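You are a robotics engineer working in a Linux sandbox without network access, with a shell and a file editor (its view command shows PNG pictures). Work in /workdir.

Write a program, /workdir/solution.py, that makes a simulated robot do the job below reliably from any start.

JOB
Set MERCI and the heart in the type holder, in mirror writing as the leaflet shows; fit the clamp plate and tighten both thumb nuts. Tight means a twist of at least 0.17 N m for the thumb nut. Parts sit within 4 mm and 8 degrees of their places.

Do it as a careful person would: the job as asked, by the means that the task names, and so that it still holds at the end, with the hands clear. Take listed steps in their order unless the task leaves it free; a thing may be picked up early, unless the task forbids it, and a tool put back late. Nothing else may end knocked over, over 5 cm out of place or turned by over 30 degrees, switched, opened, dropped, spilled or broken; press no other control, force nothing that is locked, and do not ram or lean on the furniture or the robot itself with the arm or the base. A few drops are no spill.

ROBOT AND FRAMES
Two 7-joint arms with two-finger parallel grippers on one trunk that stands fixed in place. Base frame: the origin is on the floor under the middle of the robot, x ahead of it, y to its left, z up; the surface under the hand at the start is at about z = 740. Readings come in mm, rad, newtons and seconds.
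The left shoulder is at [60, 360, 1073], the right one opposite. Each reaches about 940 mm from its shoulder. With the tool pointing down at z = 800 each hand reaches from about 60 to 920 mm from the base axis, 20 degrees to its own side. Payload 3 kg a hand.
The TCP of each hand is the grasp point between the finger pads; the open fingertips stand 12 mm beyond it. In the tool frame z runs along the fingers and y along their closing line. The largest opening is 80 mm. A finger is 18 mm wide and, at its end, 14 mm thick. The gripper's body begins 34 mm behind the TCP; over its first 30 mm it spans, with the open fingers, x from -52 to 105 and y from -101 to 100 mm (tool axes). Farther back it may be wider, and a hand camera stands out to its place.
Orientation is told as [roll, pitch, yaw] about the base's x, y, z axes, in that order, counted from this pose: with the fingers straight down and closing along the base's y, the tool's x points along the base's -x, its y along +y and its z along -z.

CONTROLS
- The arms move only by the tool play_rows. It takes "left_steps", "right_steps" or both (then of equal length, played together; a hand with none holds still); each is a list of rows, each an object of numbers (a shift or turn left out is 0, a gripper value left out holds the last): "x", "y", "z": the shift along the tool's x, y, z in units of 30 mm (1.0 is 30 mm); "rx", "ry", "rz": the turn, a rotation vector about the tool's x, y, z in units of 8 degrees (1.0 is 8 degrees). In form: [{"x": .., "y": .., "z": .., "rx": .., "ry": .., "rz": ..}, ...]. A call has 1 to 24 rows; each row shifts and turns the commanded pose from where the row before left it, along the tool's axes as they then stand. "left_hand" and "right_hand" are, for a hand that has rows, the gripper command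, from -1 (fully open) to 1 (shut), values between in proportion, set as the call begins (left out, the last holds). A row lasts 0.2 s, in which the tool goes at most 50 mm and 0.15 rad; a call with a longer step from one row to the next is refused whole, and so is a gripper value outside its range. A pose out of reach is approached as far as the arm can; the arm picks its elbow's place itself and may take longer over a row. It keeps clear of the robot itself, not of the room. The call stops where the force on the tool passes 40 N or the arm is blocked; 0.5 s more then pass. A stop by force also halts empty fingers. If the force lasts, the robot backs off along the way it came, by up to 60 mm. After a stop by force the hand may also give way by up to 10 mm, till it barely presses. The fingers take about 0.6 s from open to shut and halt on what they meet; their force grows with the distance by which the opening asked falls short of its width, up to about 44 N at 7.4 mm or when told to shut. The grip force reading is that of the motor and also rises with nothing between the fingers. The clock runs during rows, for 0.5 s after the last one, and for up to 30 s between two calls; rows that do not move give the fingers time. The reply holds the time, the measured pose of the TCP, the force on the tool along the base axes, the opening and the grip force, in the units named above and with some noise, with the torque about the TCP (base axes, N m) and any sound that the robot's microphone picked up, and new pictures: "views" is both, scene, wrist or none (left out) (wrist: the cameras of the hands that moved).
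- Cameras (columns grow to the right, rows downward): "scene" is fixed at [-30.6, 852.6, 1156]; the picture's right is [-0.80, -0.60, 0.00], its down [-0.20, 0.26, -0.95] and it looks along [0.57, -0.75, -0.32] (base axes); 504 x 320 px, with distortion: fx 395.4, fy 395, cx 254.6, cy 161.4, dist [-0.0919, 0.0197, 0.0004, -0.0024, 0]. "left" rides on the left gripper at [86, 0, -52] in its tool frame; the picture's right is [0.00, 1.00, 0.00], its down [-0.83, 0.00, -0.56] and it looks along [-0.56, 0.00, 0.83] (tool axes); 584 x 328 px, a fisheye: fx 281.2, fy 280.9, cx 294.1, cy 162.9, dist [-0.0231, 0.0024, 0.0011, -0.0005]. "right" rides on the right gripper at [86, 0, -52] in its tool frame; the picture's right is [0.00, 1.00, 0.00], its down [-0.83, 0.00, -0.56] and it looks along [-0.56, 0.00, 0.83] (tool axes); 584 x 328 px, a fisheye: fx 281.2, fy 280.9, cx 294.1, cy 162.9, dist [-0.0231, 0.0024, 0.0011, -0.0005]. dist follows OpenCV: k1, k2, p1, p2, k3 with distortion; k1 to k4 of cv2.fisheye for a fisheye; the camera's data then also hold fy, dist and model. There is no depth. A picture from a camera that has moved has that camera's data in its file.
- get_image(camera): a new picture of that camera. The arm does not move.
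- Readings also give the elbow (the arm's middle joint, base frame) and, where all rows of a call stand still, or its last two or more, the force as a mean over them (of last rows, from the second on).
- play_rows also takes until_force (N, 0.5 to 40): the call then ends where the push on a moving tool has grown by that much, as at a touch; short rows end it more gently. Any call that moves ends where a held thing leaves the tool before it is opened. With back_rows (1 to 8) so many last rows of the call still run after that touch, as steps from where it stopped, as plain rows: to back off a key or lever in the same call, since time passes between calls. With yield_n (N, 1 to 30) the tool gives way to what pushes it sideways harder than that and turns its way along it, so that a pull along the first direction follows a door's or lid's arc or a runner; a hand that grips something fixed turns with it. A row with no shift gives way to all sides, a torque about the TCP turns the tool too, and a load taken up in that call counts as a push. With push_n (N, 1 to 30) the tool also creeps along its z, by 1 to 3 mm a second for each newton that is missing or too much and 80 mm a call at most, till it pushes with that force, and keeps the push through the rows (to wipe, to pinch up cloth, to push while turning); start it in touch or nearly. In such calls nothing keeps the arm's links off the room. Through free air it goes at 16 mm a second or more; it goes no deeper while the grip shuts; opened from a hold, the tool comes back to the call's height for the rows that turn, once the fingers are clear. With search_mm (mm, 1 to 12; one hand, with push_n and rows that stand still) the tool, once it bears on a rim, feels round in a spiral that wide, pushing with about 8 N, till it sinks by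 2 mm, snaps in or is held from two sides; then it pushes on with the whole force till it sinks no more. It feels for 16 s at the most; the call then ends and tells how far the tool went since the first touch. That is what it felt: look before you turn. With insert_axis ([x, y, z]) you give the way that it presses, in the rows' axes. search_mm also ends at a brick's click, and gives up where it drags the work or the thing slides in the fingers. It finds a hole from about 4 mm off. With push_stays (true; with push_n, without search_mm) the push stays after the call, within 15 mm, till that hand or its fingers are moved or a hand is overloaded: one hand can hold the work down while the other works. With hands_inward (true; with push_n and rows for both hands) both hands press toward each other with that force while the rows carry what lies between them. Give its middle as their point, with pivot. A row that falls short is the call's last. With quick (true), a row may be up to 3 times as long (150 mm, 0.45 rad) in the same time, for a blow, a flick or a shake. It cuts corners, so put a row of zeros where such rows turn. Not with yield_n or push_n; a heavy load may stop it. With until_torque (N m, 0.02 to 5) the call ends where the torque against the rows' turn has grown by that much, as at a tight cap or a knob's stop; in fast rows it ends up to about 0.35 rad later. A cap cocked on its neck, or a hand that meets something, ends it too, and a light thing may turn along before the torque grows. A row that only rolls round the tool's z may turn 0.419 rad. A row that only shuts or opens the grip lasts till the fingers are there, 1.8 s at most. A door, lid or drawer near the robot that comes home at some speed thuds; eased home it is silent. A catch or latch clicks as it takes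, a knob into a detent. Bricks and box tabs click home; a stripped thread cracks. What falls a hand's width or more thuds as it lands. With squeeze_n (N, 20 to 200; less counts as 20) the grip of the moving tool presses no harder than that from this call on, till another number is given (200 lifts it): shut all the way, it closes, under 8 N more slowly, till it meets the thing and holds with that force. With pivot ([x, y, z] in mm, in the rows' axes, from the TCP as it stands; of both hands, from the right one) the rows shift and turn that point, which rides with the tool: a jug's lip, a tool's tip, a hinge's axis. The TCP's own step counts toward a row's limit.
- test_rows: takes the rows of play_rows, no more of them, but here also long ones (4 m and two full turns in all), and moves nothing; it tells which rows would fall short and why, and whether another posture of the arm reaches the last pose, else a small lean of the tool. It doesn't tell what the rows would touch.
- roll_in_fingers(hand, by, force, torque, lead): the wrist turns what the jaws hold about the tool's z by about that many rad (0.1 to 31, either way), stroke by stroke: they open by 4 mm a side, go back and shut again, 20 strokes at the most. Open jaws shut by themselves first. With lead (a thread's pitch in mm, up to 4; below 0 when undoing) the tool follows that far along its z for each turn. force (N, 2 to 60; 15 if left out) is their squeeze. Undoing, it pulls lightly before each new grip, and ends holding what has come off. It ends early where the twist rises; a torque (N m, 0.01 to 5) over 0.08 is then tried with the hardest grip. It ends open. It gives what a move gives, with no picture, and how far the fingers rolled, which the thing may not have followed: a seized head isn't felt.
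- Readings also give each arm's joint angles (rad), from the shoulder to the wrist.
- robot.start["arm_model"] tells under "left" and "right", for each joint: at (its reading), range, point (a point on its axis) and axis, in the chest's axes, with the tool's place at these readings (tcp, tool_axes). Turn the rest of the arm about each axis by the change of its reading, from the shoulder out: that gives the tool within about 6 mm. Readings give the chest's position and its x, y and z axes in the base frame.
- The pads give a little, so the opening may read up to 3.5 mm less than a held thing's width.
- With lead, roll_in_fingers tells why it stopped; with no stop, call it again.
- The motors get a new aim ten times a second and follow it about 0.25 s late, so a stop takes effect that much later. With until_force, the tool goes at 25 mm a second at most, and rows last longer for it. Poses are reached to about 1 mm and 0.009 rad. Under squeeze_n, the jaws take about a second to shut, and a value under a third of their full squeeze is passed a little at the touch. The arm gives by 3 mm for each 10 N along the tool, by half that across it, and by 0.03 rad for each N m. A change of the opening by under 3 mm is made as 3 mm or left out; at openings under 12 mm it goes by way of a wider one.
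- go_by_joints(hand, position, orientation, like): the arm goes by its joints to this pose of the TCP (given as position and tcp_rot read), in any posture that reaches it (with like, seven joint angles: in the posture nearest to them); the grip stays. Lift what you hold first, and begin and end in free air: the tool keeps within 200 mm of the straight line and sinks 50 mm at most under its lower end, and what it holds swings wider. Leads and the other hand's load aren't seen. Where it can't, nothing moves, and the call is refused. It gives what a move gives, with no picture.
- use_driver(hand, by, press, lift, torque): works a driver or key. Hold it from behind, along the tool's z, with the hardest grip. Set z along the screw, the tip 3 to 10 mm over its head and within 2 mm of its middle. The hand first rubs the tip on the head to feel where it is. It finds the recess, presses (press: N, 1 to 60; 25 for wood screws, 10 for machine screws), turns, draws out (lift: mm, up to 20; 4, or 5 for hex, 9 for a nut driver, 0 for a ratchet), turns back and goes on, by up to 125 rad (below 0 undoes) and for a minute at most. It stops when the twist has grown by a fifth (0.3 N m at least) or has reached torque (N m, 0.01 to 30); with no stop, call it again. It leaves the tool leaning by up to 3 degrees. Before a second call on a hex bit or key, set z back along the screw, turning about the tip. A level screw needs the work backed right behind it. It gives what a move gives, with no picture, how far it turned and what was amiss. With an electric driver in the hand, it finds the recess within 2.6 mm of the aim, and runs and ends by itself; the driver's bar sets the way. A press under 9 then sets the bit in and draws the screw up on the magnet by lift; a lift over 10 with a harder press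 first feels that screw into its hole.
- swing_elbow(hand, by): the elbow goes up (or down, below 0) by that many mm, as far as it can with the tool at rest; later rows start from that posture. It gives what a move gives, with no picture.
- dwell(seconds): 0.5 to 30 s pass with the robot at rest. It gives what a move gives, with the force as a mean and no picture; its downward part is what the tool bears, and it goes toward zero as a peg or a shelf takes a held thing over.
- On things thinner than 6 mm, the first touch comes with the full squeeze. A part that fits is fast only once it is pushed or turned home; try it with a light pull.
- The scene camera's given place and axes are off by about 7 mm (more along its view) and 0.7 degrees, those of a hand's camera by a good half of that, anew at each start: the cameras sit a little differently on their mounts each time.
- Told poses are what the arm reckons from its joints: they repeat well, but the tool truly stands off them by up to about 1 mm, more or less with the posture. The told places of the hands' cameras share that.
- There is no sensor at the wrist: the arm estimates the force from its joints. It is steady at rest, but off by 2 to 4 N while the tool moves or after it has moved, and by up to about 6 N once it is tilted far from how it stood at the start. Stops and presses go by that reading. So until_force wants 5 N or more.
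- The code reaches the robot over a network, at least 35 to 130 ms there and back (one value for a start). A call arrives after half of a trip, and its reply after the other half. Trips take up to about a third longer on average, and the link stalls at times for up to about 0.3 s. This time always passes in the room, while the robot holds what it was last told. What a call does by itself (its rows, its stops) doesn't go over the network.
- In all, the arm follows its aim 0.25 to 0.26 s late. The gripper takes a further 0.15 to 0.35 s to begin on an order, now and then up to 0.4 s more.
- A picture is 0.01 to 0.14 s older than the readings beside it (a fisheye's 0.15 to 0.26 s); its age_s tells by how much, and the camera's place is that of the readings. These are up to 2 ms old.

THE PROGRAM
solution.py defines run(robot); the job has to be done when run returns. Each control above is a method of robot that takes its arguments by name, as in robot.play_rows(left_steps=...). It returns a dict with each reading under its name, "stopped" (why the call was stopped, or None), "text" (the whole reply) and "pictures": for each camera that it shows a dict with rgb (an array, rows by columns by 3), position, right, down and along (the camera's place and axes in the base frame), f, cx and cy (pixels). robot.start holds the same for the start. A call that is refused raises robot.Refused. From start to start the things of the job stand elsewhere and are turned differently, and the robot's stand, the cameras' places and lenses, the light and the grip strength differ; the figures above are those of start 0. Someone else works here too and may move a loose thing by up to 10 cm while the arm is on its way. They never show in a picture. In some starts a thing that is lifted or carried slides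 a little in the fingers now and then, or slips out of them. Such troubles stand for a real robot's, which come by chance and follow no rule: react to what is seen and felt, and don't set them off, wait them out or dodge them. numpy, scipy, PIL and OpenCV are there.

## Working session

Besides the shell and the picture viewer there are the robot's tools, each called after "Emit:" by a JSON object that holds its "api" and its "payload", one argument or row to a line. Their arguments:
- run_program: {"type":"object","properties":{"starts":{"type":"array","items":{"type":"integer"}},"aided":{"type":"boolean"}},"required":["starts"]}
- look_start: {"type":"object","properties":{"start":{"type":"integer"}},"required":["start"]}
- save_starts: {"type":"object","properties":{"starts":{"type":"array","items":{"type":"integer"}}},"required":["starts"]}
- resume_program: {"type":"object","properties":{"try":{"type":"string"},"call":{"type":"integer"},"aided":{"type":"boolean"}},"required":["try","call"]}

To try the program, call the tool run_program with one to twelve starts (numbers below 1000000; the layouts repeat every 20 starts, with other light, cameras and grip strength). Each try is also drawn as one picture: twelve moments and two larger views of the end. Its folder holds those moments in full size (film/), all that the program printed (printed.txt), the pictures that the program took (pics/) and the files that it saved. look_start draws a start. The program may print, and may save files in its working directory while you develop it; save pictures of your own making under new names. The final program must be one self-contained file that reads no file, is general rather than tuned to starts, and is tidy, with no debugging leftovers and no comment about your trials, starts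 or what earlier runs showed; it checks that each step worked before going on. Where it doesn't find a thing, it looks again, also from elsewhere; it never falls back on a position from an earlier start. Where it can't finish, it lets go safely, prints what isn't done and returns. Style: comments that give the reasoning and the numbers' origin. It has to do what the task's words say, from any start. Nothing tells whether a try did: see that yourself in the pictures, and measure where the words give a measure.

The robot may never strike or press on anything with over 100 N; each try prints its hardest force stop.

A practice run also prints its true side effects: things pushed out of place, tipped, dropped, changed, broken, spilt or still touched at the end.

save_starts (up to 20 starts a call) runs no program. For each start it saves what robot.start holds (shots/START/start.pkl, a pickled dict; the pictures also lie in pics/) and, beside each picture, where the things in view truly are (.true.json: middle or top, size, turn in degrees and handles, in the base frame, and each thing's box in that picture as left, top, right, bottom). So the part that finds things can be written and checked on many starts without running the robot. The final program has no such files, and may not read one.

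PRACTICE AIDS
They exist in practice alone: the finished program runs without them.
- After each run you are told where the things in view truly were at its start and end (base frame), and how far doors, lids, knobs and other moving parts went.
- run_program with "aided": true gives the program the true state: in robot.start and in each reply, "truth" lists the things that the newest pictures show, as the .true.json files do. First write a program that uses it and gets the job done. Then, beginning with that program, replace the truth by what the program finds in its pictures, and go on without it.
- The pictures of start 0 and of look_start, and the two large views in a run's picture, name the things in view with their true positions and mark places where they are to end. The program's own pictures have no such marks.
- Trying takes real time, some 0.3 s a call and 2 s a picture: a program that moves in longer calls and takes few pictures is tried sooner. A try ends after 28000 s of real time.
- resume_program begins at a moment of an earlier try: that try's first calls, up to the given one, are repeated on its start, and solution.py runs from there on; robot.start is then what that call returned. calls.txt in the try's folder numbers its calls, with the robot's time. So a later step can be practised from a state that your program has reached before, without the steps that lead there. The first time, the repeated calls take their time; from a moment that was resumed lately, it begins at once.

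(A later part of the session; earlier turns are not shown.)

```bash
cd /workdir && cat src/60_grips.py && cat src/30_things.py
```

```text
# ----------------------------------------------------------------------------- grips

# The fingers open this much wider than a thing, since its place is known to about 1 mm; less where it is cramped.
PLAY, LEAST_PLAY = 9.0, 5.0
# How far the plate may be rolled about its length in a grip on its upper bar.
BAR_ROLLS = (0, 20, 40, 60)


@cache
def sides(kind):
    """The pairs of faces to hold a thing by: (a frame between them, their half sizes along x and z, their distance).

    The first two are the front and the back, for either way round of the hand.
    """
    if kind == "nut":
        return [(frame((0, 0, NUT_HEIGHT / 2)), 4, NUT_HEIGHT / 2, 2 * NUT_RADIUS)]
    if kind == "plate":
        # With one finger in its window, the plate can also be held by a bar beside that, even by the bar's edges.
        sections = [(0, 0, 40.0)] + [(15, roll, 10.0) for roll in BAR_ROLLS]
        return [(frame((0, y, PLATE_THICKNESS / 2), roll=-roll) @ frame(yaw=yaw), 4, height / 2, width)
                for y, roll, breadth in sections for yaw in (0, 180)
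                for _, width, height in [np.abs(frame(roll=roll)[:3, :3]) @ (0, breadth, PLATE_THICKNESS)]]
    half = WIDTHS[kind] / 2
    return [(frame((0, 0, (FOOT + FACE) / 2), yaw), half, (FACE - FOOT) / 2, 18.0) for yaw in (0, 180)] \
        + [(frame((0, 0, FACE / 2), yaw), 9, FACE / 2, 2 * half) for yaw in (90, 270)] \
        + [(frame((0, 0, LETTER_TOP / 2), roll=roll), half, 7, LETTER_TOP) for roll in (90, -90)]


@cache
def grip_places(kind, side, pitch, flush):
    """Where on a thing the TCP may be for one of its sides and a pitch of the tool, and each place's cost.

    By its front and back a stamp is held clear of its foot. With flush, the fingers also stay behind its
    +x side, so that it can go right up to the stamp before it.
    """
    middle, half_x, half_z, _ = sides(kind)[side]
    keep_off = []
    if kind in WIDTHS and side < 2:
        keep_off = [(x, 0, FOOT + 2) for x in np.linspace(-half_x, half_x, 15)]
        keep_off += flush * [(half_x - 1.5, 0, z) for z in np.arange(FOOT, LETTER_TOP + 1)]
    keep_off = apply(inverse(middle), np.reshape(keep_off, (-1, 3)))
    places = np.array([(x, 0, z) for x in np.arange(-20, 20.1, 0.5) for z in np.arange(-22, 22.1, 0.5)])
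    axes = (frame(pitch=pitch) @ FINGERS_DOWN)[:3, :3]

    def under_finger(points, length):
        x, _, z = np.moveaxis((points @ axes)[None] - (places @ axes)[:, None], -1, 0)
        return (np.abs(x) < 9) & (z < FINGERTIP) & (z > FINGERTIP - length)

    ticks = np.linspace(-0.9, 0.9, 10)
    face = np.array([(half_x * u, 0, half_z * v) for u in ticks for v in ticks])
    area = under_finger(face, 18).mean(1) * 4 * half_x * half_z
    # 150 mm2 of pad hold any of the things safely; then the middle is best, and high is better than low.
    cost = 3 * ramp(area, 150, 0) + 0.03 * np.abs(places[:, 0]) - 0.002 * places[:, 2]
    good = (area > 22) & ~under_finger(keep_off, 46).any(1)
    places, cost = places[good], cost[good]
    if kind == "plate" and not flush:
        # The pads can bear its weight far off its middle, too; the window ends sooner.
        shifts = (0, -30, 30, -60, 60)[:5 if side < 2 else 3]
        places = np.vstack([places + (shift, 0, 0) for shift in shifts])
        cost = np.hstack([cost + abs(shift) / 50 for shift in shifts])
    order = np.argsort(cost)
    return apply(middle, places[order]), cost[order]


def scattered(places, usable, count, spacing):
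    """The indices of the first few usable places that lie some way apart."""
    chosen = []
    while usable.any() and len(chosen) < count:
        chosen.append(np.argmax(usable))
        usable = usable & (np.linalg.norm(places - places[chosen[-1]], axis=1) > spacing)
    return chosen


def grips(part, goal, fine, cramped):
    """Ways to hold a part as it lies and as it is to end: (cost, the part's pose, the tool's pose in its frame, width).

    Fine grips are those for the holder: fingers in front of and behind the row, and nearly upright.
    For a cramped part more places on it are tried.
    """
    kind = part.kind
    count = len(sides(kind)[:2] if fine or kind == "plate" and not cramped else sides(kind))
    pitches = (0, -10, 10, -20, 20) if fine or kind == "plate" else range(-180, 180, 4)
    # A nut is the same at every turn, the plate and the I are after half a turn.
    spins = [frame(yaw=yaw) for yaw in range(0, 360, {"nut": 15, "plate": 180, "I": 180}.get(kind, 360))]
    goal_level = Part(kind, goal).bottom
    # The fingertips go down to what the part rests on, or else to a board or the holder's rim beside it.
    levels = (part.bottom, BOARD, max(part.bottom, TABLE + RIM + 1))
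    for spin, side, pitch in itertools.product(spins, range(count), pitches):
        middle, _, _, width = sides(kind)[side]
        pose, turn = part.pose @ spin, frame(-middle[:3, 3]) @ middle @ frame(pitch=pitch) @ FINGERS_DOWN
        here, there = (pose @ turn)[2, :3], (goal @ turn)[2, :3]
        # Leaning by over 53 degrees the wrist would touch the table, and far sooner about x, where the hand is wide.
        if max(here[2], there[2]) > -0.6 or abs(here[1]) > 0.55 or abs(there[1]) > 0.2:
            continue
        places, costs = grip_places(kind, side, pitch, fine)
        fingers = np.vstack([box.corners() for box in finger_boxes(width + PLAY)])

        def room(at, up, level):
            lowest = min((fingers @ up).min() - 1, (HAND_POINTS @ up).min() - 5)
            return apply(at, places)[:, 2] + lowest >= level - 0.01

        ending = room(goal, there, goal_level)
        tries, spacing = 6 if cramped else 1, 25 if kind == "plate" else 4
        chosen = {i for level in levels for i in scattered(places, ending & room(pose, here, level), tries, spacing)}
        for index in chosen:
            lean = np.degrees(np.arccos(-np.array([here[2], there[2]]).clip(-1, 1)))
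            yield costs[index] + lean @ (0.02, 0.06 if fine else 0.02), pose, frame(places[index]) @ turn, width


class Plan:
    """How an arm takes a part (in a pose alike to its own) and where it puts it."""

    def __init__(self, arm, part, pose, grip, width, opening, pick, goal, place):
        self.arm, self.part, self.pose, self.grip, self.width, self.opening = arm, part, pose, grip, width, opening
        self.pick, self.goal, self.place = pick, goal, place


def approach(way, points):
    """Where the open hand starts down to a waypoint, along its pads' plane."""
    closing = tool_frame(way)[:3, 1]
    along = UP - closing[2] * closing
    return way + np.r_[along / along[2] * max(30, lifted(way, points, 1)[2] - way[2]), 0, 0, 0]


def best_plan(bench, part, goals, efforts, fine=False, cramped=False):
    """The cheapest way to move a part to one of some goals, which differ by shift and yaw only, or None.

    efforts gives, for each arm, a function that tells what it costs to start at a waypoint. Round a cramped
    part the fingers may brush its neighbours, which give way at a few N.
    """
    if not goals:
        return None
    things = bench.obstacles(part, 0.0)[1:]
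    # A plan may cost up to 30, so two bumps at a place rule out going as deep there, unless nothing else helps.
    play, margin, per_bump = (LEAST_PLAY, -1.0, 2) if cramped else (PLAY, 1.5, 15)

    def risk(arm, way, points, views, least):
        top = approach(way, points)
        gap = arm.clearance([way, (way + top) / 2, top], things, points, least)
        if gap < least or arm.strain(top) > 2 or arm.clearance([way], bench.fixtures[:1], HAND_POINTS) < 2 \
                or arm.clearance([top], bench.obstacles(part), points) < 0:
            return np.inf
        hand = apply(tool_frame(way), points)
        bumps = sum(np.hypot(*(way[:2] - bump[:2])) < 40 and hand[:, 2].min() < bump[2] for bump in bench.bumps)
        # The things on the other work places are lower than 33 mm.
        low = hand[(hand[:, 2] < TABLE + 33) & (HEAD.at(bench.holder).distance(hand) > 30)]
        return 0.4 * max(0, 4 - gap) + 2 * max(0, 0.4 - gap) + 0.1 * doubtful(views, low) + per_bump * bumps

    picks = [(cost + effort(way), arm, pose, grip, width, way)
             for cost, pose, grip, width in grips(part, goals[0], fine, cramped)
             for arm, effort in efforts.items() for way in arm.ways_for(pose @ grip)]
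    best, least, ends = None, 30.0, {}
    for cost, arm, pose, grip, width, pick in sorted(picks, key=lambda entry: entry[0]):
        if cost >= least:
            break
        points = hand_points(width + play)
        cost += risk(arm, pick, points, part.views, margin)
        if cost >= least:
            continue
        key = arm, grip.tobytes()
        if key not in ends:
            ends[key] = [(2 * arm.strain(way) + 0.005 * rank, goal, way)
                         for rank, goal in enumerate(goals) for way in arm.ways_for(goal @ grip)]
        for more, goal, place in sorted(((c + abs(way[3] - pick[3]) / 400, goal, way) for c, goal, way in ends[key]),
                                        key=lambda entry: entry[0]):
            if cost + more < least:
                total = cost + more + risk(arm, place, points, bench.views, 0.4)
                if total < least:
                    best, least = Plan(arm, part, pose, grip, width, width + play, pick, goal, place), total
    return best


# ----------------------------------------------------------------------------- the things

# All sizes were measured in close pictures and by touch. Every frame has its origin in the thing's underside.


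class Steel(Box):
    """A piece that can't be taken for a stamp, except where it is as black as a stamp's face."""


# The holder: x runs along the slot, y toward the handle.
SLOT_LENGTH, SLOT_FLOOR, RIM, STUD_X, STUD_TIP = 96.0, 12.0, 19.5, 68.5, 35.0
HEAD = Steel((-86, 86), (-23.75, 23.75), (0, RIM))      # its body as a whole
HANDLE = [Box((-4, 4), (23, 55), (6, 14)), Box((-10, 10), (50, 126), (0, 20))]
HOLDER = Shape([Box((-86, 86), (-23.75, 23.75), (0, SLOT_FLOOR)), *HANDLE]
               + [Box((-86, 86), y, (0, RIM)) for y in ((-23.75, -12.9), (12.9, 23.75))]
               + [Box(x, (-23.75, 23.75), (0, RIM)) for x in ((-86, -48.1), (48.1, 86))]
               + [Box((x - 3, x + 3), (-3, 3), (RIM, STUD_TIP)) for x in (-STUD_X, STUD_X)],
               [rectangle(86, 23.75, RIM), rectangle(48.1, 12.9, RIM)]
               + [[(x, -23.75, 0), (x, 23.75, 0)] for x in (-86, 86)]
               + [circle(2.6, STUD_TIP, x) for x in (-STUD_X, STUD_X)])
ROW = Box((-50, 50), (-14, 14), (SLOT_FLOOR, 41))       # round the slot and the stamps in it
HOLDER_PATTERN = {
    "other": ([(-86, 86, -23, 23)], [(-86, 86, 27, 42), (-86, 86, -42, -27), (-110, -89, -30, 30), (89, 110, -30, 30)]),
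    "brown": ([(-7, 7, 58, 120)], [(-26, -14, 58, 120), (14, 26, 58, 120)])}

PLATE_THICKNESS, RIB_TOP = 5.0, 14.0
PLATE = Shape([Steel((-84, 84), y, (0, PLATE_THICKNESS)) for y in ((10, 20), (-20, -10))]
              + [Steel(x, (-20, 20), (0, PLATE_THICKNESS)) for x in ((-84, -48.5), (48.5, 84))],
              [line for z in (0, PLATE_THICKNESS) for line in (rectangle(84, 20, z), rectangle(48.5, 10, z)[::-1])],
              dark=True)
RIBS = Box((-60, 60), (-32, 32), (-RIB_TOP, -1))     # round the two that carry it on its rest
# The plate is black, but grey where it mirrors a lamp.
PLATE_PATTERN = dict.fromkeys(("dark", "grey"), (
    [(-84, 84, 10, 20), (-84, 84, -20, -10), (-84, -49, -10, 10), (49, 84, -10, 10)],
    [(-44, 44, -6, 6), (-84, 84, 25, 33), (-84, 84, -33, -25), (-100, -88, -20, 20), (88, 100, -20, 20)]))

# A leaflet is an A3 sheet that leans back on a stand; its frame lies in the middle of its lower edge.
SHEET = frame(roll=63.2)
LEAFLET = Shape([Box((-210, 210), (0, 297), (-130, 0), SHEET)],
                [apply(SHEET, [(-210, 200, 0), (-210, 0, 0), (210, 0, 0), (210, 200, 0)])], 8.0)
LEAFLET_PATTERN = {"paper": ([(-210, 210, 3, 24)], [(-210, 210, -20, -3), (-240, -214, 0, 24), (214, 240, 0, 24)])}


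def pads(gap):
    """The edges of the black finger pads that the hand's own camera sees, in tool axes."""
    lines = []
    for side in (1, -1):
        for line in ([(8.8, 9.4, -3.5), (8.8, 9.3, 9)], [(8.8, 8, 9.9), (8.8, 2.5, 9.8)],
                     [(-9.2, 2.5, -4.9), (-9.2, 8, -4.9)]):
            lines.append([(x, side * (gap / 2 + y), z) for x, y, z in line][::side])
    return Shape([], lines, 1.0, dark=True)


def calibrate(eye, views):
    """Correct a camera's mount by the finger pads in its views, and tell what share of their edges fits.

    This ties the camera to the true fingers, which is what counts for gripping and fitting. It takes two
    different openings to tell the pads' distance from how much blur widens them.
    """
    best, best_mount = 0.0, eye.told
    # The told mount is off by up to 9 mm, which is 25 px at the pads: so the fit may need another beginning.
    for shift in sorted(itertools.product((-10, -5, 0, 5, 10), repeat=3), key=np.linalg.norm):
        eye.mount = eye.told @ frame(shift)
        for reach in (14, 10, 7, 5, 4, 3, 2, 2):
            # The turn, up to 0.6 degrees, is freed once the pads are near; they don't show that about the closing line.
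            leeway = np.r_[5, 5, 5, 1e-5, [0.004 if reach < 6 else 1e-5] * 2, 0.5]
            found = [Edges(pads(view.gap), view.tool, view, reach, on_hand=True) for view in views]
            terms = [(np.c_[e.by_mount, np.ones(e.count)], e, 0.6 * reach) for e in found]
            eye.mount = eye.mount @ nudge(solve(terms, np.r_[step_between(eye.told, eye.mount), 0], leeway))
        if agreement(found) > best:
            best, best_mount = agreement(found), eye.mount
        if best > 0.95:
            break
    eye.mount = best_mount
    return best
```

```bash
cd /workdir && cat src/35_parts.py
```

```text
# ----------------------------------------------------------------------------- stamps and nuts

# A stamp's x runs across its letter and y up the letter. It stands on a foot 24 mm deep; its body is 18 mm deep.
WIDTHS = {"M": 19.0, "E": 12.0, "R": 14.0, "C": 15.5, "I": 11.0, "heart": 21.0, "A": 18.0, "L": 10.0}
FOOT, FACE, LETTER_TOP = 8.0, 27.5, 29.0
NUT_RADIUS, NUT_HEIGHT = 12.0, 11.0
NUT_FLIP = frame((0, 0, NUT_HEIGHT), roll=180)

# The middle lines of the strokes, 2.5 mm wide, as they show on the faces: mirrored.
STROKES = {
    "M": [[(-7.2, -6.4), (-7.2, 6.4), (0, -2.4), (7.2, 6.4), (7.2, -6.4)]],
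    "E": [[(-4, 6.4), (4, 6.4), (4, -6.4), (-4, -6.4)], [(4, 0), (-2.6, 0)]],
    "R": [[(4.7, -6.4), (4.7, 6.4), (-1.5, 6.4), (-3.7, 5.2), (-4.5, 2.8), (-3.7, 0.6), (-1.5, -0.5), (4.7, -0.5)],
          [(-0.5, -0.5), (-4.7, -6.4)]],
    "C": [[(6 * np.cos(a) - 0.4, 6.4 * np.sin(a)) for a in np.radians(range(-140, 141, 20))]],
    "I": [[(0, -6.4), (0, 6.4)], [(-2.7, 6.4), (2.7, 6.4)], [(-2.7, -6.4), (2.7, -6.4)]],
    "heart": [[(side * x, y) for x, y in ((0, -5.6), (5.8, 0.3), (7, 2.7), (6.2, 5.3), (4, 6.4), (2.2, 5.7), (0, 3.2))]
              for side in (1, -1)],
    "A": [[(-6.7, -6.4), (0, 6.4), (6.7, -6.4)], [(-4, -2), (4, -2)]],
    "L": [[(2.2, 6.4), (2.2, -6.4), (-2.8, -6.4)]],
}


def stamp_shape(half):
    foot, ledge, waist, face = (rectangle(half, *size) for size in ((12, 0), (12, FOOT), (9, FOOT), (9, FACE)))
    return Shape([Box((-half, half), (-12, 12), (0, FOOT)), Box((-half, half), (-9, 9), (FOOT, FACE))],
                 [foot, ledge, face, *zip(foot[1:], ledge[1:]), *zip(waist[1:], face[1:])], 1.5)


SHAPES = {kind: stamp_shape(width / 2) for kind, width in WIDTHS.items()}
NUT_RIMS = [circle(NUT_RADIUS, 0), circle(NUT_RADIUS, NUT_HEIGHT)]
SHAPES["nut"] = Shape([Box((-11.5, 11.5), (-4.8, 4.8), (0, NUT_HEIGHT), frame(yaw=yaw)) for yaw in (0, 45, 90, 135)],
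                      NUT_RIMS + [circle(3, NUT_HEIGHT), circle(3.6, 0)], 1.2, hulls=[np.vstack(NUT_RIMS)])
SHAPES["plate"] = PLATE


def marking(kind):
    """Points on a thing's top and how bright each should be: a cream letter on black, or a nut's dark hole."""
    scale, half = 10, 12
    canvas = np.zeros((2 * half * scale,) * 2, np.uint8)
    x, y = np.indices(canvas.shape)[::-1] / scale - half
    if kind == "nut":
        canvas[np.hypot(x, y) > 3] = 255
        inside, z = np.hypot(x, y) < 7, NUT_HEIGHT
    else:
        lines = [np.int32(np.round(scale * (np.array(line) + half))) for line in STROKES[kind]]
        cv2.polylines(canvas, lines, False, 255, int(2.5 * scale))
        if kind == "heart":
            cv2.fillPoly(canvas, lines, 255)
        inside, z = (np.abs(x) < WIDTHS[kind] / 2 - 0.4) & (np.abs(y) < 8.6), LETTER_TOP - 0.6
    chosen = inside & (np.indices(canvas.shape) % 6 == 0).all(0)
    bright = cv2.GaussianBlur(canvas, (0, 0), 0.5 * scale) / 255
    return np.c_[x[chosen], y[chosen], np.full(chosen.sum(), z)], bright[chosen]


MARKINGS = {kind: marking(kind) for kind in [*WIDTHS, "nut"]}


class Patch:
    """The piece of a view round a place, to compare stamps and nuts with. Known neighbours count neither way."""

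    def __init__(self, view, place, neighbours):
        self.view, self.origin, self.to_camera = view, view.origin, inverse(view.camera)
        self.scale = view.eye.focal[0] / np.linalg.norm(place - view.origin)
        half = int(34 * self.scale)
        self.corner = np.round(view.project(place)) - half
        self.pixels = self.corner + np.indices((2 * half + 1,) * 2).T
        behind = apply(view.camera, 1000 * view.eye.rays(self.pixels))
        self.shown = sample(view.looks["part"], self.pixels)
        self.face = np.dstack([sample(view.tones, self.pixels)[..., 0], view.sees(behind)]).astype(np.float32)
        # Brass that glares is bleached, so what is overexposed tells nothing either.
        glare = (sample(view.rgb[..., 0], self.pixels) > 248) & (self.shown < 0.9)
        self.seen = view.sees(behind) & ~glare
        black = self.shown > sample(view.looks["yellow"], self.pixels) + 0.2
        for box in neighbours:
            self.seen &= ~(box.hides(view.origin, behind) & (black if isinstance(box, Steel) else True))
        self.gain = ((2 * self.shown - 1) * self.seen).astype(np.float32)

    def project(self, pose, points):
        return self.view.eye.pixels(apply(self.to_camera @ pose, points)) - self.corner

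    def middle(self, place):
        """The middle of the blot nearest to a place."""
        pixel = self.view.project(place)
        for _ in range(6):
            weights = self.shown * self.seen * (np.linalg.norm(self.pixels - pixel, axis=-1) < 19 * self.scale) + 1e-6
            pixel = np.tensordot(weights, self.pixels, 2) / weights.sum()
        return pixel

    def outline(self, kind, pose):
        mask = np.zeros(self.gain.shape, np.uint8)
        shape = SHAPES[kind]
        # Blur widens a blot by about 3 %.
        for corners in self.project(pose, shape.middle + 1.03 * (shape.hulls - shape.middle)):
            cv2.fillConvexPoly(mask, cv2.convexHull(np.int32(16 * corners)), 1, cv2.LINE_4, 4)
        return mask

    def covered(self, kind, pose):
        """What an outline covers of the blot, less what it covers of the background; a part shows about 500 mm2."""
        return float(np.vdot(self.gain, self.outline(kind, pose))) / self.scale ** 2 / 500

    def likeness(self, kind, pose):
        """Shared over joint area of an outline and of the blot in and just round it."""
        inside = self.outline(kind, pose)
        near = cv2.dilate(inside, np.ones((int(8 * self.scale) | 1,) * 2))
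        return np.sum(self.shown * self.seen * inside) / (np.sum(np.maximum(self.shown, inside) * self.seen * near) + 1)

    def marked(self, kind, pose):
        """Correlation of a thing's marking with what shows there, and how squarely the camera sees that."""
        if kind == "nut" and apply(inverse(pose), self.origin)[2] < 0:
            pose = pose @ NUT_FLIP
        facing = ramp(unit(self.origin - apply(pose, (0, 0, FACE / 2))) @ pose[:3, 2], 0.5, 0.7)
        points, bright = MARKINGS[kind]
        shown, weights = sample(self.face, self.project(pose, points)).T
        if not facing or weights.mean() < 0.5:
            return 0.0, 0.0
        a, b = (values - values @ weights / weights.sum() for values in (shown, bright))
        return (a * b) @ weights / np.sqrt((a * a) @ weights * ((b * b) @ weights) + 1e-9), facing


def marking_match(kind, pose, patches, enough=1.0):
    """The mean over the views; it is marked down unless they see the top squarely enough, taken together."""
    values, weights = np.array([patch.marked(kind, pose) for patch in patches]).T
    return values @ weights / max(enough, weights.sum())


def coverage(kind, pose, patches):
    return sum(patch.covered(kind, pose) for patch in patches) / len(patches)


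def merit(kind, pose, patches):
    """Outline and marking together. The square keeps chance matches of a marking, up to 0.4, from counting much."""
    marked = marking_match(kind, pose, patches)
    return coverage(kind, pose, patches) + 0.5 * marked * abs(marked)


def edge_share(kind, pose, views, neighbours):
    """The share of a thing's edges that show in the views; each view is allowed a millimetre of error."""
    solid = [box for box in neighbours if not isinstance(box, Steel)]
    return np.mean([align([SHAPES[kind]], pose, [view], ANYHOW / 12, (3, 2), solid)[1] for view in views])


# Which shifts and turns are free, along and about x, y and z.
ALL, SLIDING, LEVEL = (1, 1, 1, 1, 1, 1), (1, 1, 0, 0, 0, 1), (1, 1, 1, 0, 0, 1)


def climb(score, kind, pose, patches, sizes, free=ALL, axes=np.eye(4)):
    """Shift and turn a thing along the free ones of some axes, in steps of the given sizes, while its score grows."""
    best = score(kind, pose, patches)
    own = np.kron(np.eye(2), axes[:3, :3].T @ pose[:3, :3])
    # It turns about its middle or about its top; the latter keeps a marking that fits in place.
    middle = SHAPES[kind].middle
    for size in sizes:
        moves = [frame(pivot) @ nudge(sign * step) @ frame(-pivot)
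                 for step in np.diag([size] * 3 + [size / 14] * 3)[np.array(free, bool)] @ own for sign in (1, -1)
                 for pivot in ([middle, 2 * middle] if step[3:].any() else [middle])]
        for _ in range(8):
            before = best
            for move in moves:
                value = score(kind, pose @ move, patches)
                if value > best:
                    best, pose = value, pose @ move
            if best - before < 1e-3:
                break
    return best, kind, pose


def rested(kind, pose):
    """The nearest pose, with the same middle, in which a thing can rest on level ground."""
    # On its front or back a stamp is tilted by 8 degrees, since its foot stands out.
    sides = circle(1, 0) if kind == "nut" else [(1, 0, 0), (-1, 0, 0), (0, 0.99, -0.14), (0, -0.99, -0.14)]
    up = max(np.vstack([UP, -UP, sides]) @ pose[:3, :3].T, key=lambda way: way[2])
    middle = apply(pose, SHAPES[kind].middle)
    turn = unit(np.cross(up, UP)) * np.arccos(min(1, up[2] / np.linalg.norm(up)))
    return frame(middle) @ nudge(np.r_[0, 0, 0, turn]) @ frame(-middle) @ pose


def resting(kind, turn):
    """A turned thing, shifted so that it touches the origin's level with its middle over the origin."""
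    part = Part(kind, turn)
    return frame((*-part.centre[:2], -part.bottom)) @ turn


class Part:
    """A loose thing with its pose and the close views that it was found in."""

    def __init__(self, kind, pose, views=()):
        self.kind, self.pose, self.views = kind, pose, list(views)
        self.likeness = self.marked = self.edges = 0.0

    @property
    def shape(self):
        return SHAPES[self.kind]

    @property
    def centre(self):
        return apply(self.pose, self.shape.middle)

    @property
    def bottom(self):
        return apply(self.pose, self.shape.hulls)[..., 2].min()

    @property
    def named(self):
        """Whether its kind is certain. The outline of a stamp that hides its face tells only about how wide it is."""
        return self.kind not in WIDTHS or self.marked > 0.65

    @property
    def hidden(self):
        """Whether it is a stamp that has to be stood up before its letter can be read."""
        return not self.named and tilt_of(self.pose) > 30

    def boxes(self, grown=0.0):
        return self.shape.at(self.pose, grown)

    def refit(self, views, neighbours, free=SLIDING, axes=np.eye(4)):
        """Correct the pose along the free axes, and tell whether the views show the thing there."""
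        if self.kind == "plate":
            leeway = np.where(free, ANYHOW, 1e-5)
            self.pose, self.likeness = align([PLATE], self.pose, views, leeway, (14, 9, 5, 3, 2), neighbours)
            return self.likeness > 0.6
        patches = [Patch(view, self.centre, neighbours) for view in views]
        _, _, self.pose = climb(merit, self.kind, self.pose, patches, (1.6, 0.8, 0.4, 0.2), free, axes)
        self.likeness = min(patch.likeness(self.kind, self.pose) for patch in patches)
        self.marked = marking_match(self.kind, self.pose, patches)
        self.edges = edge_share(self.kind, self.pose, views, neighbours)
        return self.edges + self.likeness + 0.3 * max(0, self.marked) > 1.15

    def settle(self, levels, neighbours):
        """Put a thing that is nearly on one of the levels exactly on it; two views tell height only to 2 mm.

        Tells whether it is a part at all: these show 0.65 or more of their edges, flowers and beads under 0.45.
        """
        lift = min(np.array(levels) - self.bottom, key=abs)
        self.pose = frame((0, 0, lift if abs(lift) < 3.1 else 0)) @ self.pose
        return self.refit(self.views, neighbours) and self.edges > 0.5 and self.bottom > TABLE - 1


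def meeting_point(views, place, neighbours):
    """The point nearest to the rays through the middle of the blot at a place."""
    normal, side = 0.01 * np.eye(3), 0.01 * place
    for view in views:
        ray = view.camera[:3, :3] @ view.eye.rays(Patch(view, place, neighbours).middle(place))
        across = np.eye(3) - np.outer(ray, ray)
        normal, side = normal + across, side + across @ view.origin
    x, y, z = np.linalg.solve(normal, side)
    return np.array([x, y, np.clip(z, TABLE + 5, TABLE + 55)])


def best_of(entries, count):
    return sorted(entries, key=lambda entry: -entry[0])[:count]


def hole_radius(pose, view):
    """The radius of the hole in a nut's face: that of a circle fitted to the strongest edges round its axis."""
    ways, radii = circle(1, 0)[1:], np.arange(1.0, 6.01, 0.1)
    rows, middle = np.c_[ways[:, :2], np.ones(len(ways))], np.array([0, 0, NUT_HEIGHT])
    for _ in range(3):
        tones = sample(view.tones, view.project(apply(pose, middle + ways[:, None] * radii[:, None])))
        edges = radii[3:-3][np.argmax(np.linalg.norm(tones[:, 6:] - tones[:, :-6], axis=-1), 1)]
        x, y, radius = least_squares(lambda fit: rows @ fit - edges, (0, 0, np.median(edges)),
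                                     loss="cauchy", f_scale=0.3).x
        middle += (x, y, 0)
    return radius


def oriented(pose, views):
    """A nut's pose with z out of its top. It takes the thread only one way up, and its hole tells which.

    That shows a radius of 2.9 mm in the top and of 3.6 mm in the underside.
    """
    def top_shows(face):
        facing = [view for view in views if unit(apply(inverse(face), view.origin))[2] > 0.5]
        return sum(3.25 - hole_radius(face, view) for view in facing) + 0.01 * face[2, 2]

    return max(pose, pose @ NUT_FLIP, key=top_shows)


def recognise(views, centre, neighbours):
    """The stamp or nut with about a given centre that best explains two or more close views.

    A narrow, a middling and a wide stamp are tried on their foot, side, front and face and leaning, and a nut
    flat and on its rim, each at every turn. Into the outlines that fit best go all letters, both ways round.
    """
    patches = [Patch(view, centre, neighbours) for view in views]

    def turned(kinds, rest, yaws):
        poses = [(kind, frame(centre, yaw) @ rest @ frame(-SHAPES[kind].middle)) for kind in kinds for yaw in yaws]
        return best_of([(coverage(kind, pose, patches), kind, pose) for kind, pose in poses], 1)[0][1:]

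    rests = [(frame(roll=angle), 180) for angle in (0, 180)]
    rests += [(frame(pitch=angle), 360) for angle in (45, 90)] + [(frame(roll=angle), 360) for angle in (50, 98)]
    outlines = [climb(coverage, *turned(("I", "C", "heart"), rest, range(first, first + 90, 15)), patches, (1.6, 0.8))
                for rest, period in rests for first in range(0, period, 90)]
    fits = [climb(merit, *turned(["nut"], frame(roll=angle), range(0, 360, 15)), patches, (1.6, 0.8))
            for angle in (0, 40, 90)]
    for _, _, pose in best_of(outlines, 5):
        fits += [climb(merit, kind, pose @ frame(yaw=yaw), patches, (1.0,), LEVEL, pose)
                 for kind in WIDTHS for yaw in (0, 180)]
    # Where the face is hardly seen, the edges have to tell the width: so the best fit of every kind stays in, too.
    fits = best_of(fits, len(fits))
    kinds = [kind for _, kind, _ in fits]
    fits = [climb(merit, kind, pose, patches, (1.6, 0.8, 0.4))
            for rank, (_, kind, pose) in enumerate(fits) if rank < 7 or kind not in kinds[:rank]]
    flat = [climb(merit, kind, rested(kind, pose), patches, (1.6, 0.8, 0.4), LEVEL) for _, kind, pose in fits]

    def credit(kind, pose):
        solid = [box for box in neighbours if not isinstance(box, Steel)]
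        overlap = max(0, -2 - distance_from(solid, apply(pose, SHAPES[kind].points)).min())
        return 0.5 * edge_share(kind, pose, views, neighbours) - 0.05 * overlap

    # Most things rest flat; one is taken to lean only where that fits clearly better, and not through a neighbour.
    _, kind, pose = best_of([(value - doubt + credit(kind, pose), kind, pose)
                             for doubt, entries in ((0, flat), (0.08, fits)) for value, kind, pose in entries], 1)[0]
    return Part(kind, oriented(pose, views) if kind == "nut" else pose, views)
```

```bash
cd /workdir && cat src/debug.py && cat dev/t76.py dev/t77.py dev/t81.py dev/mock.py dev/kept.py
```

```text
import pickle, time
K = np.r_[1, 1, 1, 57.3, 57.3, 57.3]
KEPT = []
def yaw_of(pose): return np.degrees(np.arctan2(pose[1, 0], pose[0, 0]))
T0 = time.time()
MAX_TROUBLES = 16
MAX_REAL = 4500
DROP_RATE, MAX_DROPS, DROP_SEED = 0, 3, 3
DROP_KINDS, DROP_ROWS = (), (1, 26)
OVER = {"plate": (1, 2, (10, 35, 8)), "nut": (0.5, 1, (15, 15, 0))}
STOP_AT = "tighten"
FAKE = (0, 0)
class Abort(Exception): pass
def fmt(a):
    if isinstance(a, (float, np.floating)): return "%.2f" % a
    if isinstance(a, np.ndarray): return "[" + " ".join("%.1f" % v for v in a.ravel()) + "]"
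    return str(a)
def log(*a):
    with open("log.txt", "a") as f: f.write("%4d %5.0f " % (ROBOT.n, ROBOT.t) + " ".join(map(fmt, a)) + "\n")
    if a[0] == "STEP" and STOP_AT and a[1].startswith(STOP_AT): raise Abort
_view_init = View.__init__
def _init(self, eye, tool, gap, picture):
    _view_init(self, eye, tool, gap, picture)
    self.i, self.truth = ROBOT.pics - 1, ROBOT.last.get("truth")
    self.n, self.side = ROBOT.n, [k for k, p in ROBOT.last["pictures"].items() if p is picture][0]
View.__init__ = _init
def keep(tag, part, views, ref, boxes=()):
    KEPT.append(dict(tag=tag, n=ROBOT.n, kind=part and part.kind, pose=part and part.pose.copy(), ref=ref, boxes=[(b.low, b.high, b.pose) for b in boxes],
                     views=[dict(i=v.i, truth=v.truth, n=v.n, side=v.side, tool=v.tool, gap=v.gap, eye=dict(v.eye.__dict__)) for v in views]))
class Spy:
    pics = 0
    def __init__(self, robot): self.r, self.n, self.t, self.troubles, self.spent = robot, 0, 0, 0, 0
    drops, plan, count = 0, None, 0
    def inject(self, f, name, k):
        """practice only: let go of a carried part at a random row"""
        plan = JOB.carrying
        if not DROP_RATE or plan is None or name != "play_rows" or JOB.stale: return f(**k)
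        if plan is not self.plan:
            self.plan = plan
            self.count = int(self.rng.integers(*DROP_ROWS)) if self.rng.random() < DROP_RATE and (not DROP_KINDS or plan.part.kind in DROP_KINDS) and self.drops < MAX_DROPS else 10 ** 6
        side = plan.arm.side; rows = k[side + "_steps"]
        if "until_force" in k or "push_n" in k: self.count = 10 ** 6
        if self.count > len(rows):
            self.count -= len(rows); return f(**k)
        f(**{side + "_steps": rows[:self.count]}); self.count = 10 ** 6; self.drops += 1
        r = f(**{side + "_steps": [{}], side + "_hand": 1 - (plan.width + 5) / 40})
        log("INJECTED DROP", plan.part.kind, np.array(r[side + "_position"]), "holder frame", apply(inverse(JOB.bench.holder), r[side + "_position"]))
        r = f(**{side + "_steps": [{}], side + "_hand": 1}); self.n += 2
        return dict(r, stopped="injected drop")
    def __getattr__(self, name):
        f = getattr(self.r, name)
        if name in ("start", "Refused"): return f
        def g(**k):
            self.n += 1
            if time.time() - T0 > MAX_REAL: raise Abort
            t0 = time.time(); r = self.inject(f, name, k); self.spent += time.time() - t0
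            self.t = r.get("t", self.t) or self.t; self.last = r; self.pics += len(r.get('pictures') or ())
            if name == "test_rows" and "fall short" in r["text"]: log("   test:", list(k)[0][:5], r["text"][:300].replace("\n", " "))
            if r.get("stopped") and "until_force" not in k: log("   stopped:", name, r["stopped"])
            for l in r['text'].split('\n'):
                if 'sound' in l or 'heard' in l: log('   SOUND', l)
            return r
        return g
_job_init = Job.__init__
def _jinit(self, robot):
    global JOB
    JOB = self; _job_init(self, robot)
Job.__init__ = _jinit
class fake: place, count, mode = None, 0, 0
_oriented, _release = oriented, Job.release
def oriented(pose, views):
    pose = _oriented(pose, views)
    if fake.count < fake.mode and (fake.place is None or np.hypot(*(pose[:2, 3] - fake.place)) < 30):
        fake.place = pose[:2, 3]; log("FAKE FLIP"); return pose @ NUT_FLIP
    return pose
def _rel(self):
    plan = self.carrying
    if plan.part.kind == "nut" and apart(plan.goal, self.bench.holder) > 90: fake.place = plan.goal[:2, 3]; fake.count += 1
    _release(self)
Job.release = _rel
def nut_yaw(arm, way, want):
    if not want: return ""
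    r = ROBOT.r.get_image(camera=arm.side); ROBOT.pics += 1; ROBOT.n += 1
    T = r.get("truth") or []
    nuts = [t["yaw"] for t in T if "nut" in t["name"] and np.hypot(*(np.array(t["centre"][:2]) - way[:2])) < 20]
    holder = [t["yaw"] for t in T if "holder" in t["name"]]
    return "NUT %s holder %s" % (nuts, holder)
_insert, overs = Job.insert, Counter()
def _ins(self, seat, entries):
    """practice only: drop a part over the holder"""
    plan = self.carrying; arm = plan.arm; kind = plan.part.kind if plan.part.kind in ("plate", "nut") else "stamp"
    rate, most, off = OVER.get(kind, (0, 0, 0))
    if overs[kind] < most and ROBOT.rng.random() < rate:
        overs[kind] += 1
        x, y, yaw = ROBOT.rng.uniform(-1, 1, 3) * off
        way = lifted(waypoint(self.bench.holder @ frame((x, y, 0), yaw) @ seat @ plan.grip, plan.place[3]), arm.points, 8)
        arm.go(way, self.obstacles())
        arm.play([{}], **{arm.side + "_hand": 1 - (plan.width + 5) / 40})
        log("INJECTED DROP", plan.part.kind, "over", np.array([x, y, yaw]))
        arm.play([{}], **{arm.side + "_hand": 1})
        raise Trouble("injected drop")
    _insert(self, seat, entries)
Job.insert = _ins
_finish = Job.finish
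RECHECK = False
def _fin(self):
    if RECHECK and len(self.tight) == 2:
        for name in NUTS:
            log("RECHECK", name); arm, way = self.straddle(name); log("before", nut_yaw(arm, way, True))
            for _ in range(3): self.stroke(arm, way, FIRM)
            arm.move([way]); arm.move([raised(way, 35)], 15.0)
    _finish(self)
Job.finish = _fin
_run, _print = run, print
def print(*a):
    _print(*a); log("PRINT", *a)
    ROBOT.troubles += a[0].startswith("Trying")
    if ROBOT.troubles >= MAX_TROUBLES: raise Abort
def run(robot):
    global ROBOT
    ROBOT = Spy(robot)
    ROBOT.rng = np.random.default_rng([DROP_SEED, int(abs(robot.start["left_position"][0]) * 10), int(robot.start["pictures"]["left"]["f"] * 100)])
    fake.mode = int(ROBOT.rng.choice(FAKE))
    try: _run(ROBOT)
    except Abort: _print("ABORTED")
    finally:
        import resource; log("real time", time.time() - T0, "in calls", ROBOT.spent, "MB", resource.getrusage(resource.RUSAGE_SELF).ru_maxrss // 1000)
        pickle.dump(KEPT, open("kept.pkl", "wb"))
from mock import *
for run,n in (('042_start73',494),('042_start75',320),('042_start76',331),('042_start77',264),('042_start79',255)):
    J,B,K=state(run,n)
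    k=[k for k in K if k['tag']=='plate'][-1]
    k0=[k for k in K if k['tag']=='plate'][0]
    B.ribs=[S.RIBS.at(k0['pose'])]
    B.fitted={n:S.Part(n,B.holder@S.SEATS[n]) for n in S.WORD}
    P=B.fit_plate(k['V'],k['ref']); B.loose=[P]
    print(run,P.centre,'on row',S.distance_from(P.boxes(), S.ROW.at(B.holder).surface(5)).min())
    t=time.time()
    for cr in (False,True):
      for i,goals in enumerate(J.stagings(P,cr)):
        p=S.best_plan(B,P,goals,J.efforts,cramped=cr)
        if p: print('  ',cr,i,(p.arm.side,p.pick,p.place,p.grip[:3,3],round(p.width,1)), '%.1fs'%(time.time()-t))
from mock import *
import glob
for run in sys.argv[1:]:
  K=kept(run)
  B=S.Bench.__new__(S.Bench); B.loose=[]; B.fitted={}
  n=0
  for k in K:
    if k['tag']=='holder': B.holder=k['ref']
    if k['tag']!='plate': continue
    n+=1
    if n>int(6 if '77' in run else 3): break
    V=k['V']; T=[t for t in V[0].truth or [] if 'clamp plate' in t['name']]
    p=B.fit_plate(V,k['ref'])
    print(run,k['n'],k['ref'][:3,3],T and (T[0]['centre'],T[0].get('tilt')),'->',p and ('%.2f'%p.likeness,p.centre,'%.1f'%S.tilt_of(p.pose)))
from bench_rec import *
import itertools
part=int(sys.argv[1]); i=0
for run in ['044_start%d'%s for s in (80,81,82,83,84,85,87)]+['042_start77','042_start75','043_start75']:
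    K=kept(run); n=0
    for k in K:
        if k['tag']=='holder': H=k['ref']
        if k['tag']!='plate' or not k['views'] or k['n']<100: continue
        if np.hypot(*(k['ref'][:2,3]-H[:2,3]))>70: continue
        T=[t for v in k['views'] for t in v['truth'] or [] if 'clamp plate' in t['name']]
        n+=1
        if n>(6 if run[-2:] in('80','81','77','85') else 1): break
        i+=1
        if i%2!=part: continue
        t=T[0]; V=k['V']; nb=boxes(k); R=[]; t0=time.time()
        for z,y,roll in itertools.product((10,24,38),(0,-10,10),(0,-40,40)):
            pose=k['ref'].copy(); pose[2,3]=740+z
            p=S.Part('plate',pose@S.frame((0,y,0),roll=roll),V)
            p.refit(V,nb); p.refit(V,nb,S.ALL)
            sunk=-S.HEAD.at(H).distance(S.apply(p.pose,S.PLATE.points)).min()
            if max(sunk,740-p.bottom)<4:
                R.append((np.linalg.norm(p.centre-t['centre'])<3.5 and abs(S.tilt_of(p.pose)-t['tilt'])<5,p.likeness,(z,y,roll),p))
        good=[r for r in R if r[0]]; bad=[r for r in R if not r[0]]
        b=max(bad,key=lambda r:r[1]) if bad else None
        print(run,k['n'],'tilt',t['tilt'],'right %d: %.2f'%(len(good),max([r[1] for r in good]+[0])),'wrong',b and ('%.2f'%b[1],b[3].centre-t['centre'],round(S.tilt_of(b[3].pose))),'%.1fs'%(time.time()-t0))
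from kept import *
import time
np.set_printoptions(suppress=True,precision=1,linewidth=200)
class FakeRobot:
    def __init__(s,n): s.start=pickle.load(open('/workdir/shots/%d/start.pkl'%n,'rb'))
def job_of(run,which=0):
    K=kept(run); J=S.Job(FakeRobot(int(run.split('start')[1])%20))
    V=[k for k in K if k['tag']=='survey'][which]['V']; J.bench=S.Bench(V); J.bench.holder=[k for k in K if k['tag']=='holder'][0]['ref']
    for a in J.arms: a.aim=a.mirrored(S.PARKED)
    return J,K
def lying(kind,rest,place,yaw):
    pose=S.rested(kind,S.frame((0,0,750),yaw)@rest); p=S.Part(kind,pose); p.pose=S.frame((place[0]-p.centre[0],place[1]-p.centre[1],740-p.bottom))@pose; return p
def state(run,n):
    """Job and Bench as they were at call n (roughly)"""
    K=[k for k in kept(run) if k['n']<=n]; J=S.Job(FakeRobot(int(run.split('start')[1])%20))
    J.bench=B=S.Bench([k for k in K if k['tag']=='survey'][0]['V']); B.views=[k for k in K if k['tag']=='survey'][-1]['V']
    B.holder=[k for k in K if k['tag']=='holder'][-1]['ref']
    for a in J.arms: a.aim=a.mirrored(S.PARKED)
    return J,B,K
def part_of(k):
    p=S.Part(k['kind'],k['pose'],k['V']); p.marked=0.9; return p
import sys; sys.path.insert(0,'/workdir/dev')
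from data import *
S=lib()
import json,functools
@functools.cache
def index(dir):
    fs=sorted(glob.glob(dir+'/pics/*t.json'),key=lambda f:int(f.split('/')[-1].split('_')[0])); fs=[f for f in fs if '/000_' not in f]
    return fs,np.array([json.load(open(f))['position'] for f in fs])
def find(dir,d):
    fs,P=index(dir)
    if 'i' in d: return fs[d['i']][:-4]+'png'
    return fs[np.argmin(np.linalg.norm(P-(d['tool']@d['eye']['told'])[:3,3],axis=1)+0.004*np.abs(np.array([int(f.split('/')[-1].split('_')[0]) for f in fs])-d['n']*1.2))][:-4]+'png'
class Kept(dict):
    def __missing__(self,key):
        if key=='V':
            V=[]
            for d in self['views']:
                e=S.Eye.__new__(S.Eye); e.__dict__.update(d['eye'])
                if int(self['run'][:3])<=20: e.mount=S.frame((-0.2,0,1.5))@e.mount
                rgb=cv2.imread(find(self['dir'],d))[:,:,::-1].copy()
                v=S.View(e,d['tool'],d['gap'],{'rgb':rgb}); v.n=d['n']; v.side=d['side']; v.truth=d.get('truth'); V.append(v)
            return V
        if key=='B': return [S.Box(*np.c_[l,h],p) for l,h,p in self['boxes']]
        raise KeyError(key)
def kept(run):
    out=[]
    for f in sorted(glob.glob('/workdir/runs/%s/kept.pkl'%(run if '_' in run else run+'*'))):
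        out+=[Kept(k,dir=f[:-9],run=f.split('/')[3]) for k in pickle.load(open(f,'rb'))]
    return out
def tiles(k,zoom=2,half=64):
    T=[]
    for v in k['V']:
        if k['tag']=='survey': im=draw(S,v,[],1)
        elif k['tag']=='holder': im=draw(S,v,[(S.HOLDER,k['ref'])],1)
        elif k['kind']=='plate': im=draw(S,v,[(S.PLATE,k['ref'],(0,255,0)),(S.PLATE,k['pose'])],1)
        else:
            p=S.Part(k['kind'],k['pose']); c=k['ref'][:3,3] if k['tag']=='examine' else p.centre
            im=draw_part(S,v,[p],zoom,(c,half)); o=np.round(v.project(c))-half
            for h in p.shape.hulls if k['tag']!='examine' else []:
                q=(v.project(S.apply(k['ref'],h))-o+0.5)*zoom-0.5
                cv2.polylines(im,[cv2.convexHull(np.int32(q*16))],True,(0,255,0),1,cv2.LINE_AA,4)
        T.append(label(im,'%s %d %s %s'%(k['run'].replace('start',''),v.n,k['tag'],k['kind'])))
    return T
if __name__=='__main__':
    K=kept(sys.argv[1]); tags=sys.argv[2].split(','); a,b=(int(x) for x in sys.argv[3:5]) if len(sys.argv)>3 else (0,9999)
    T=[t for k in K if (k['tag'] in tags or '%s:%s'%(k['tag'],k['kind']) in tags) and a<=k['n']<=b for t in tiles(k)][:25]
    sheet(T,min(len(T),1300//max(t.shape[1] for t in T)))
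```

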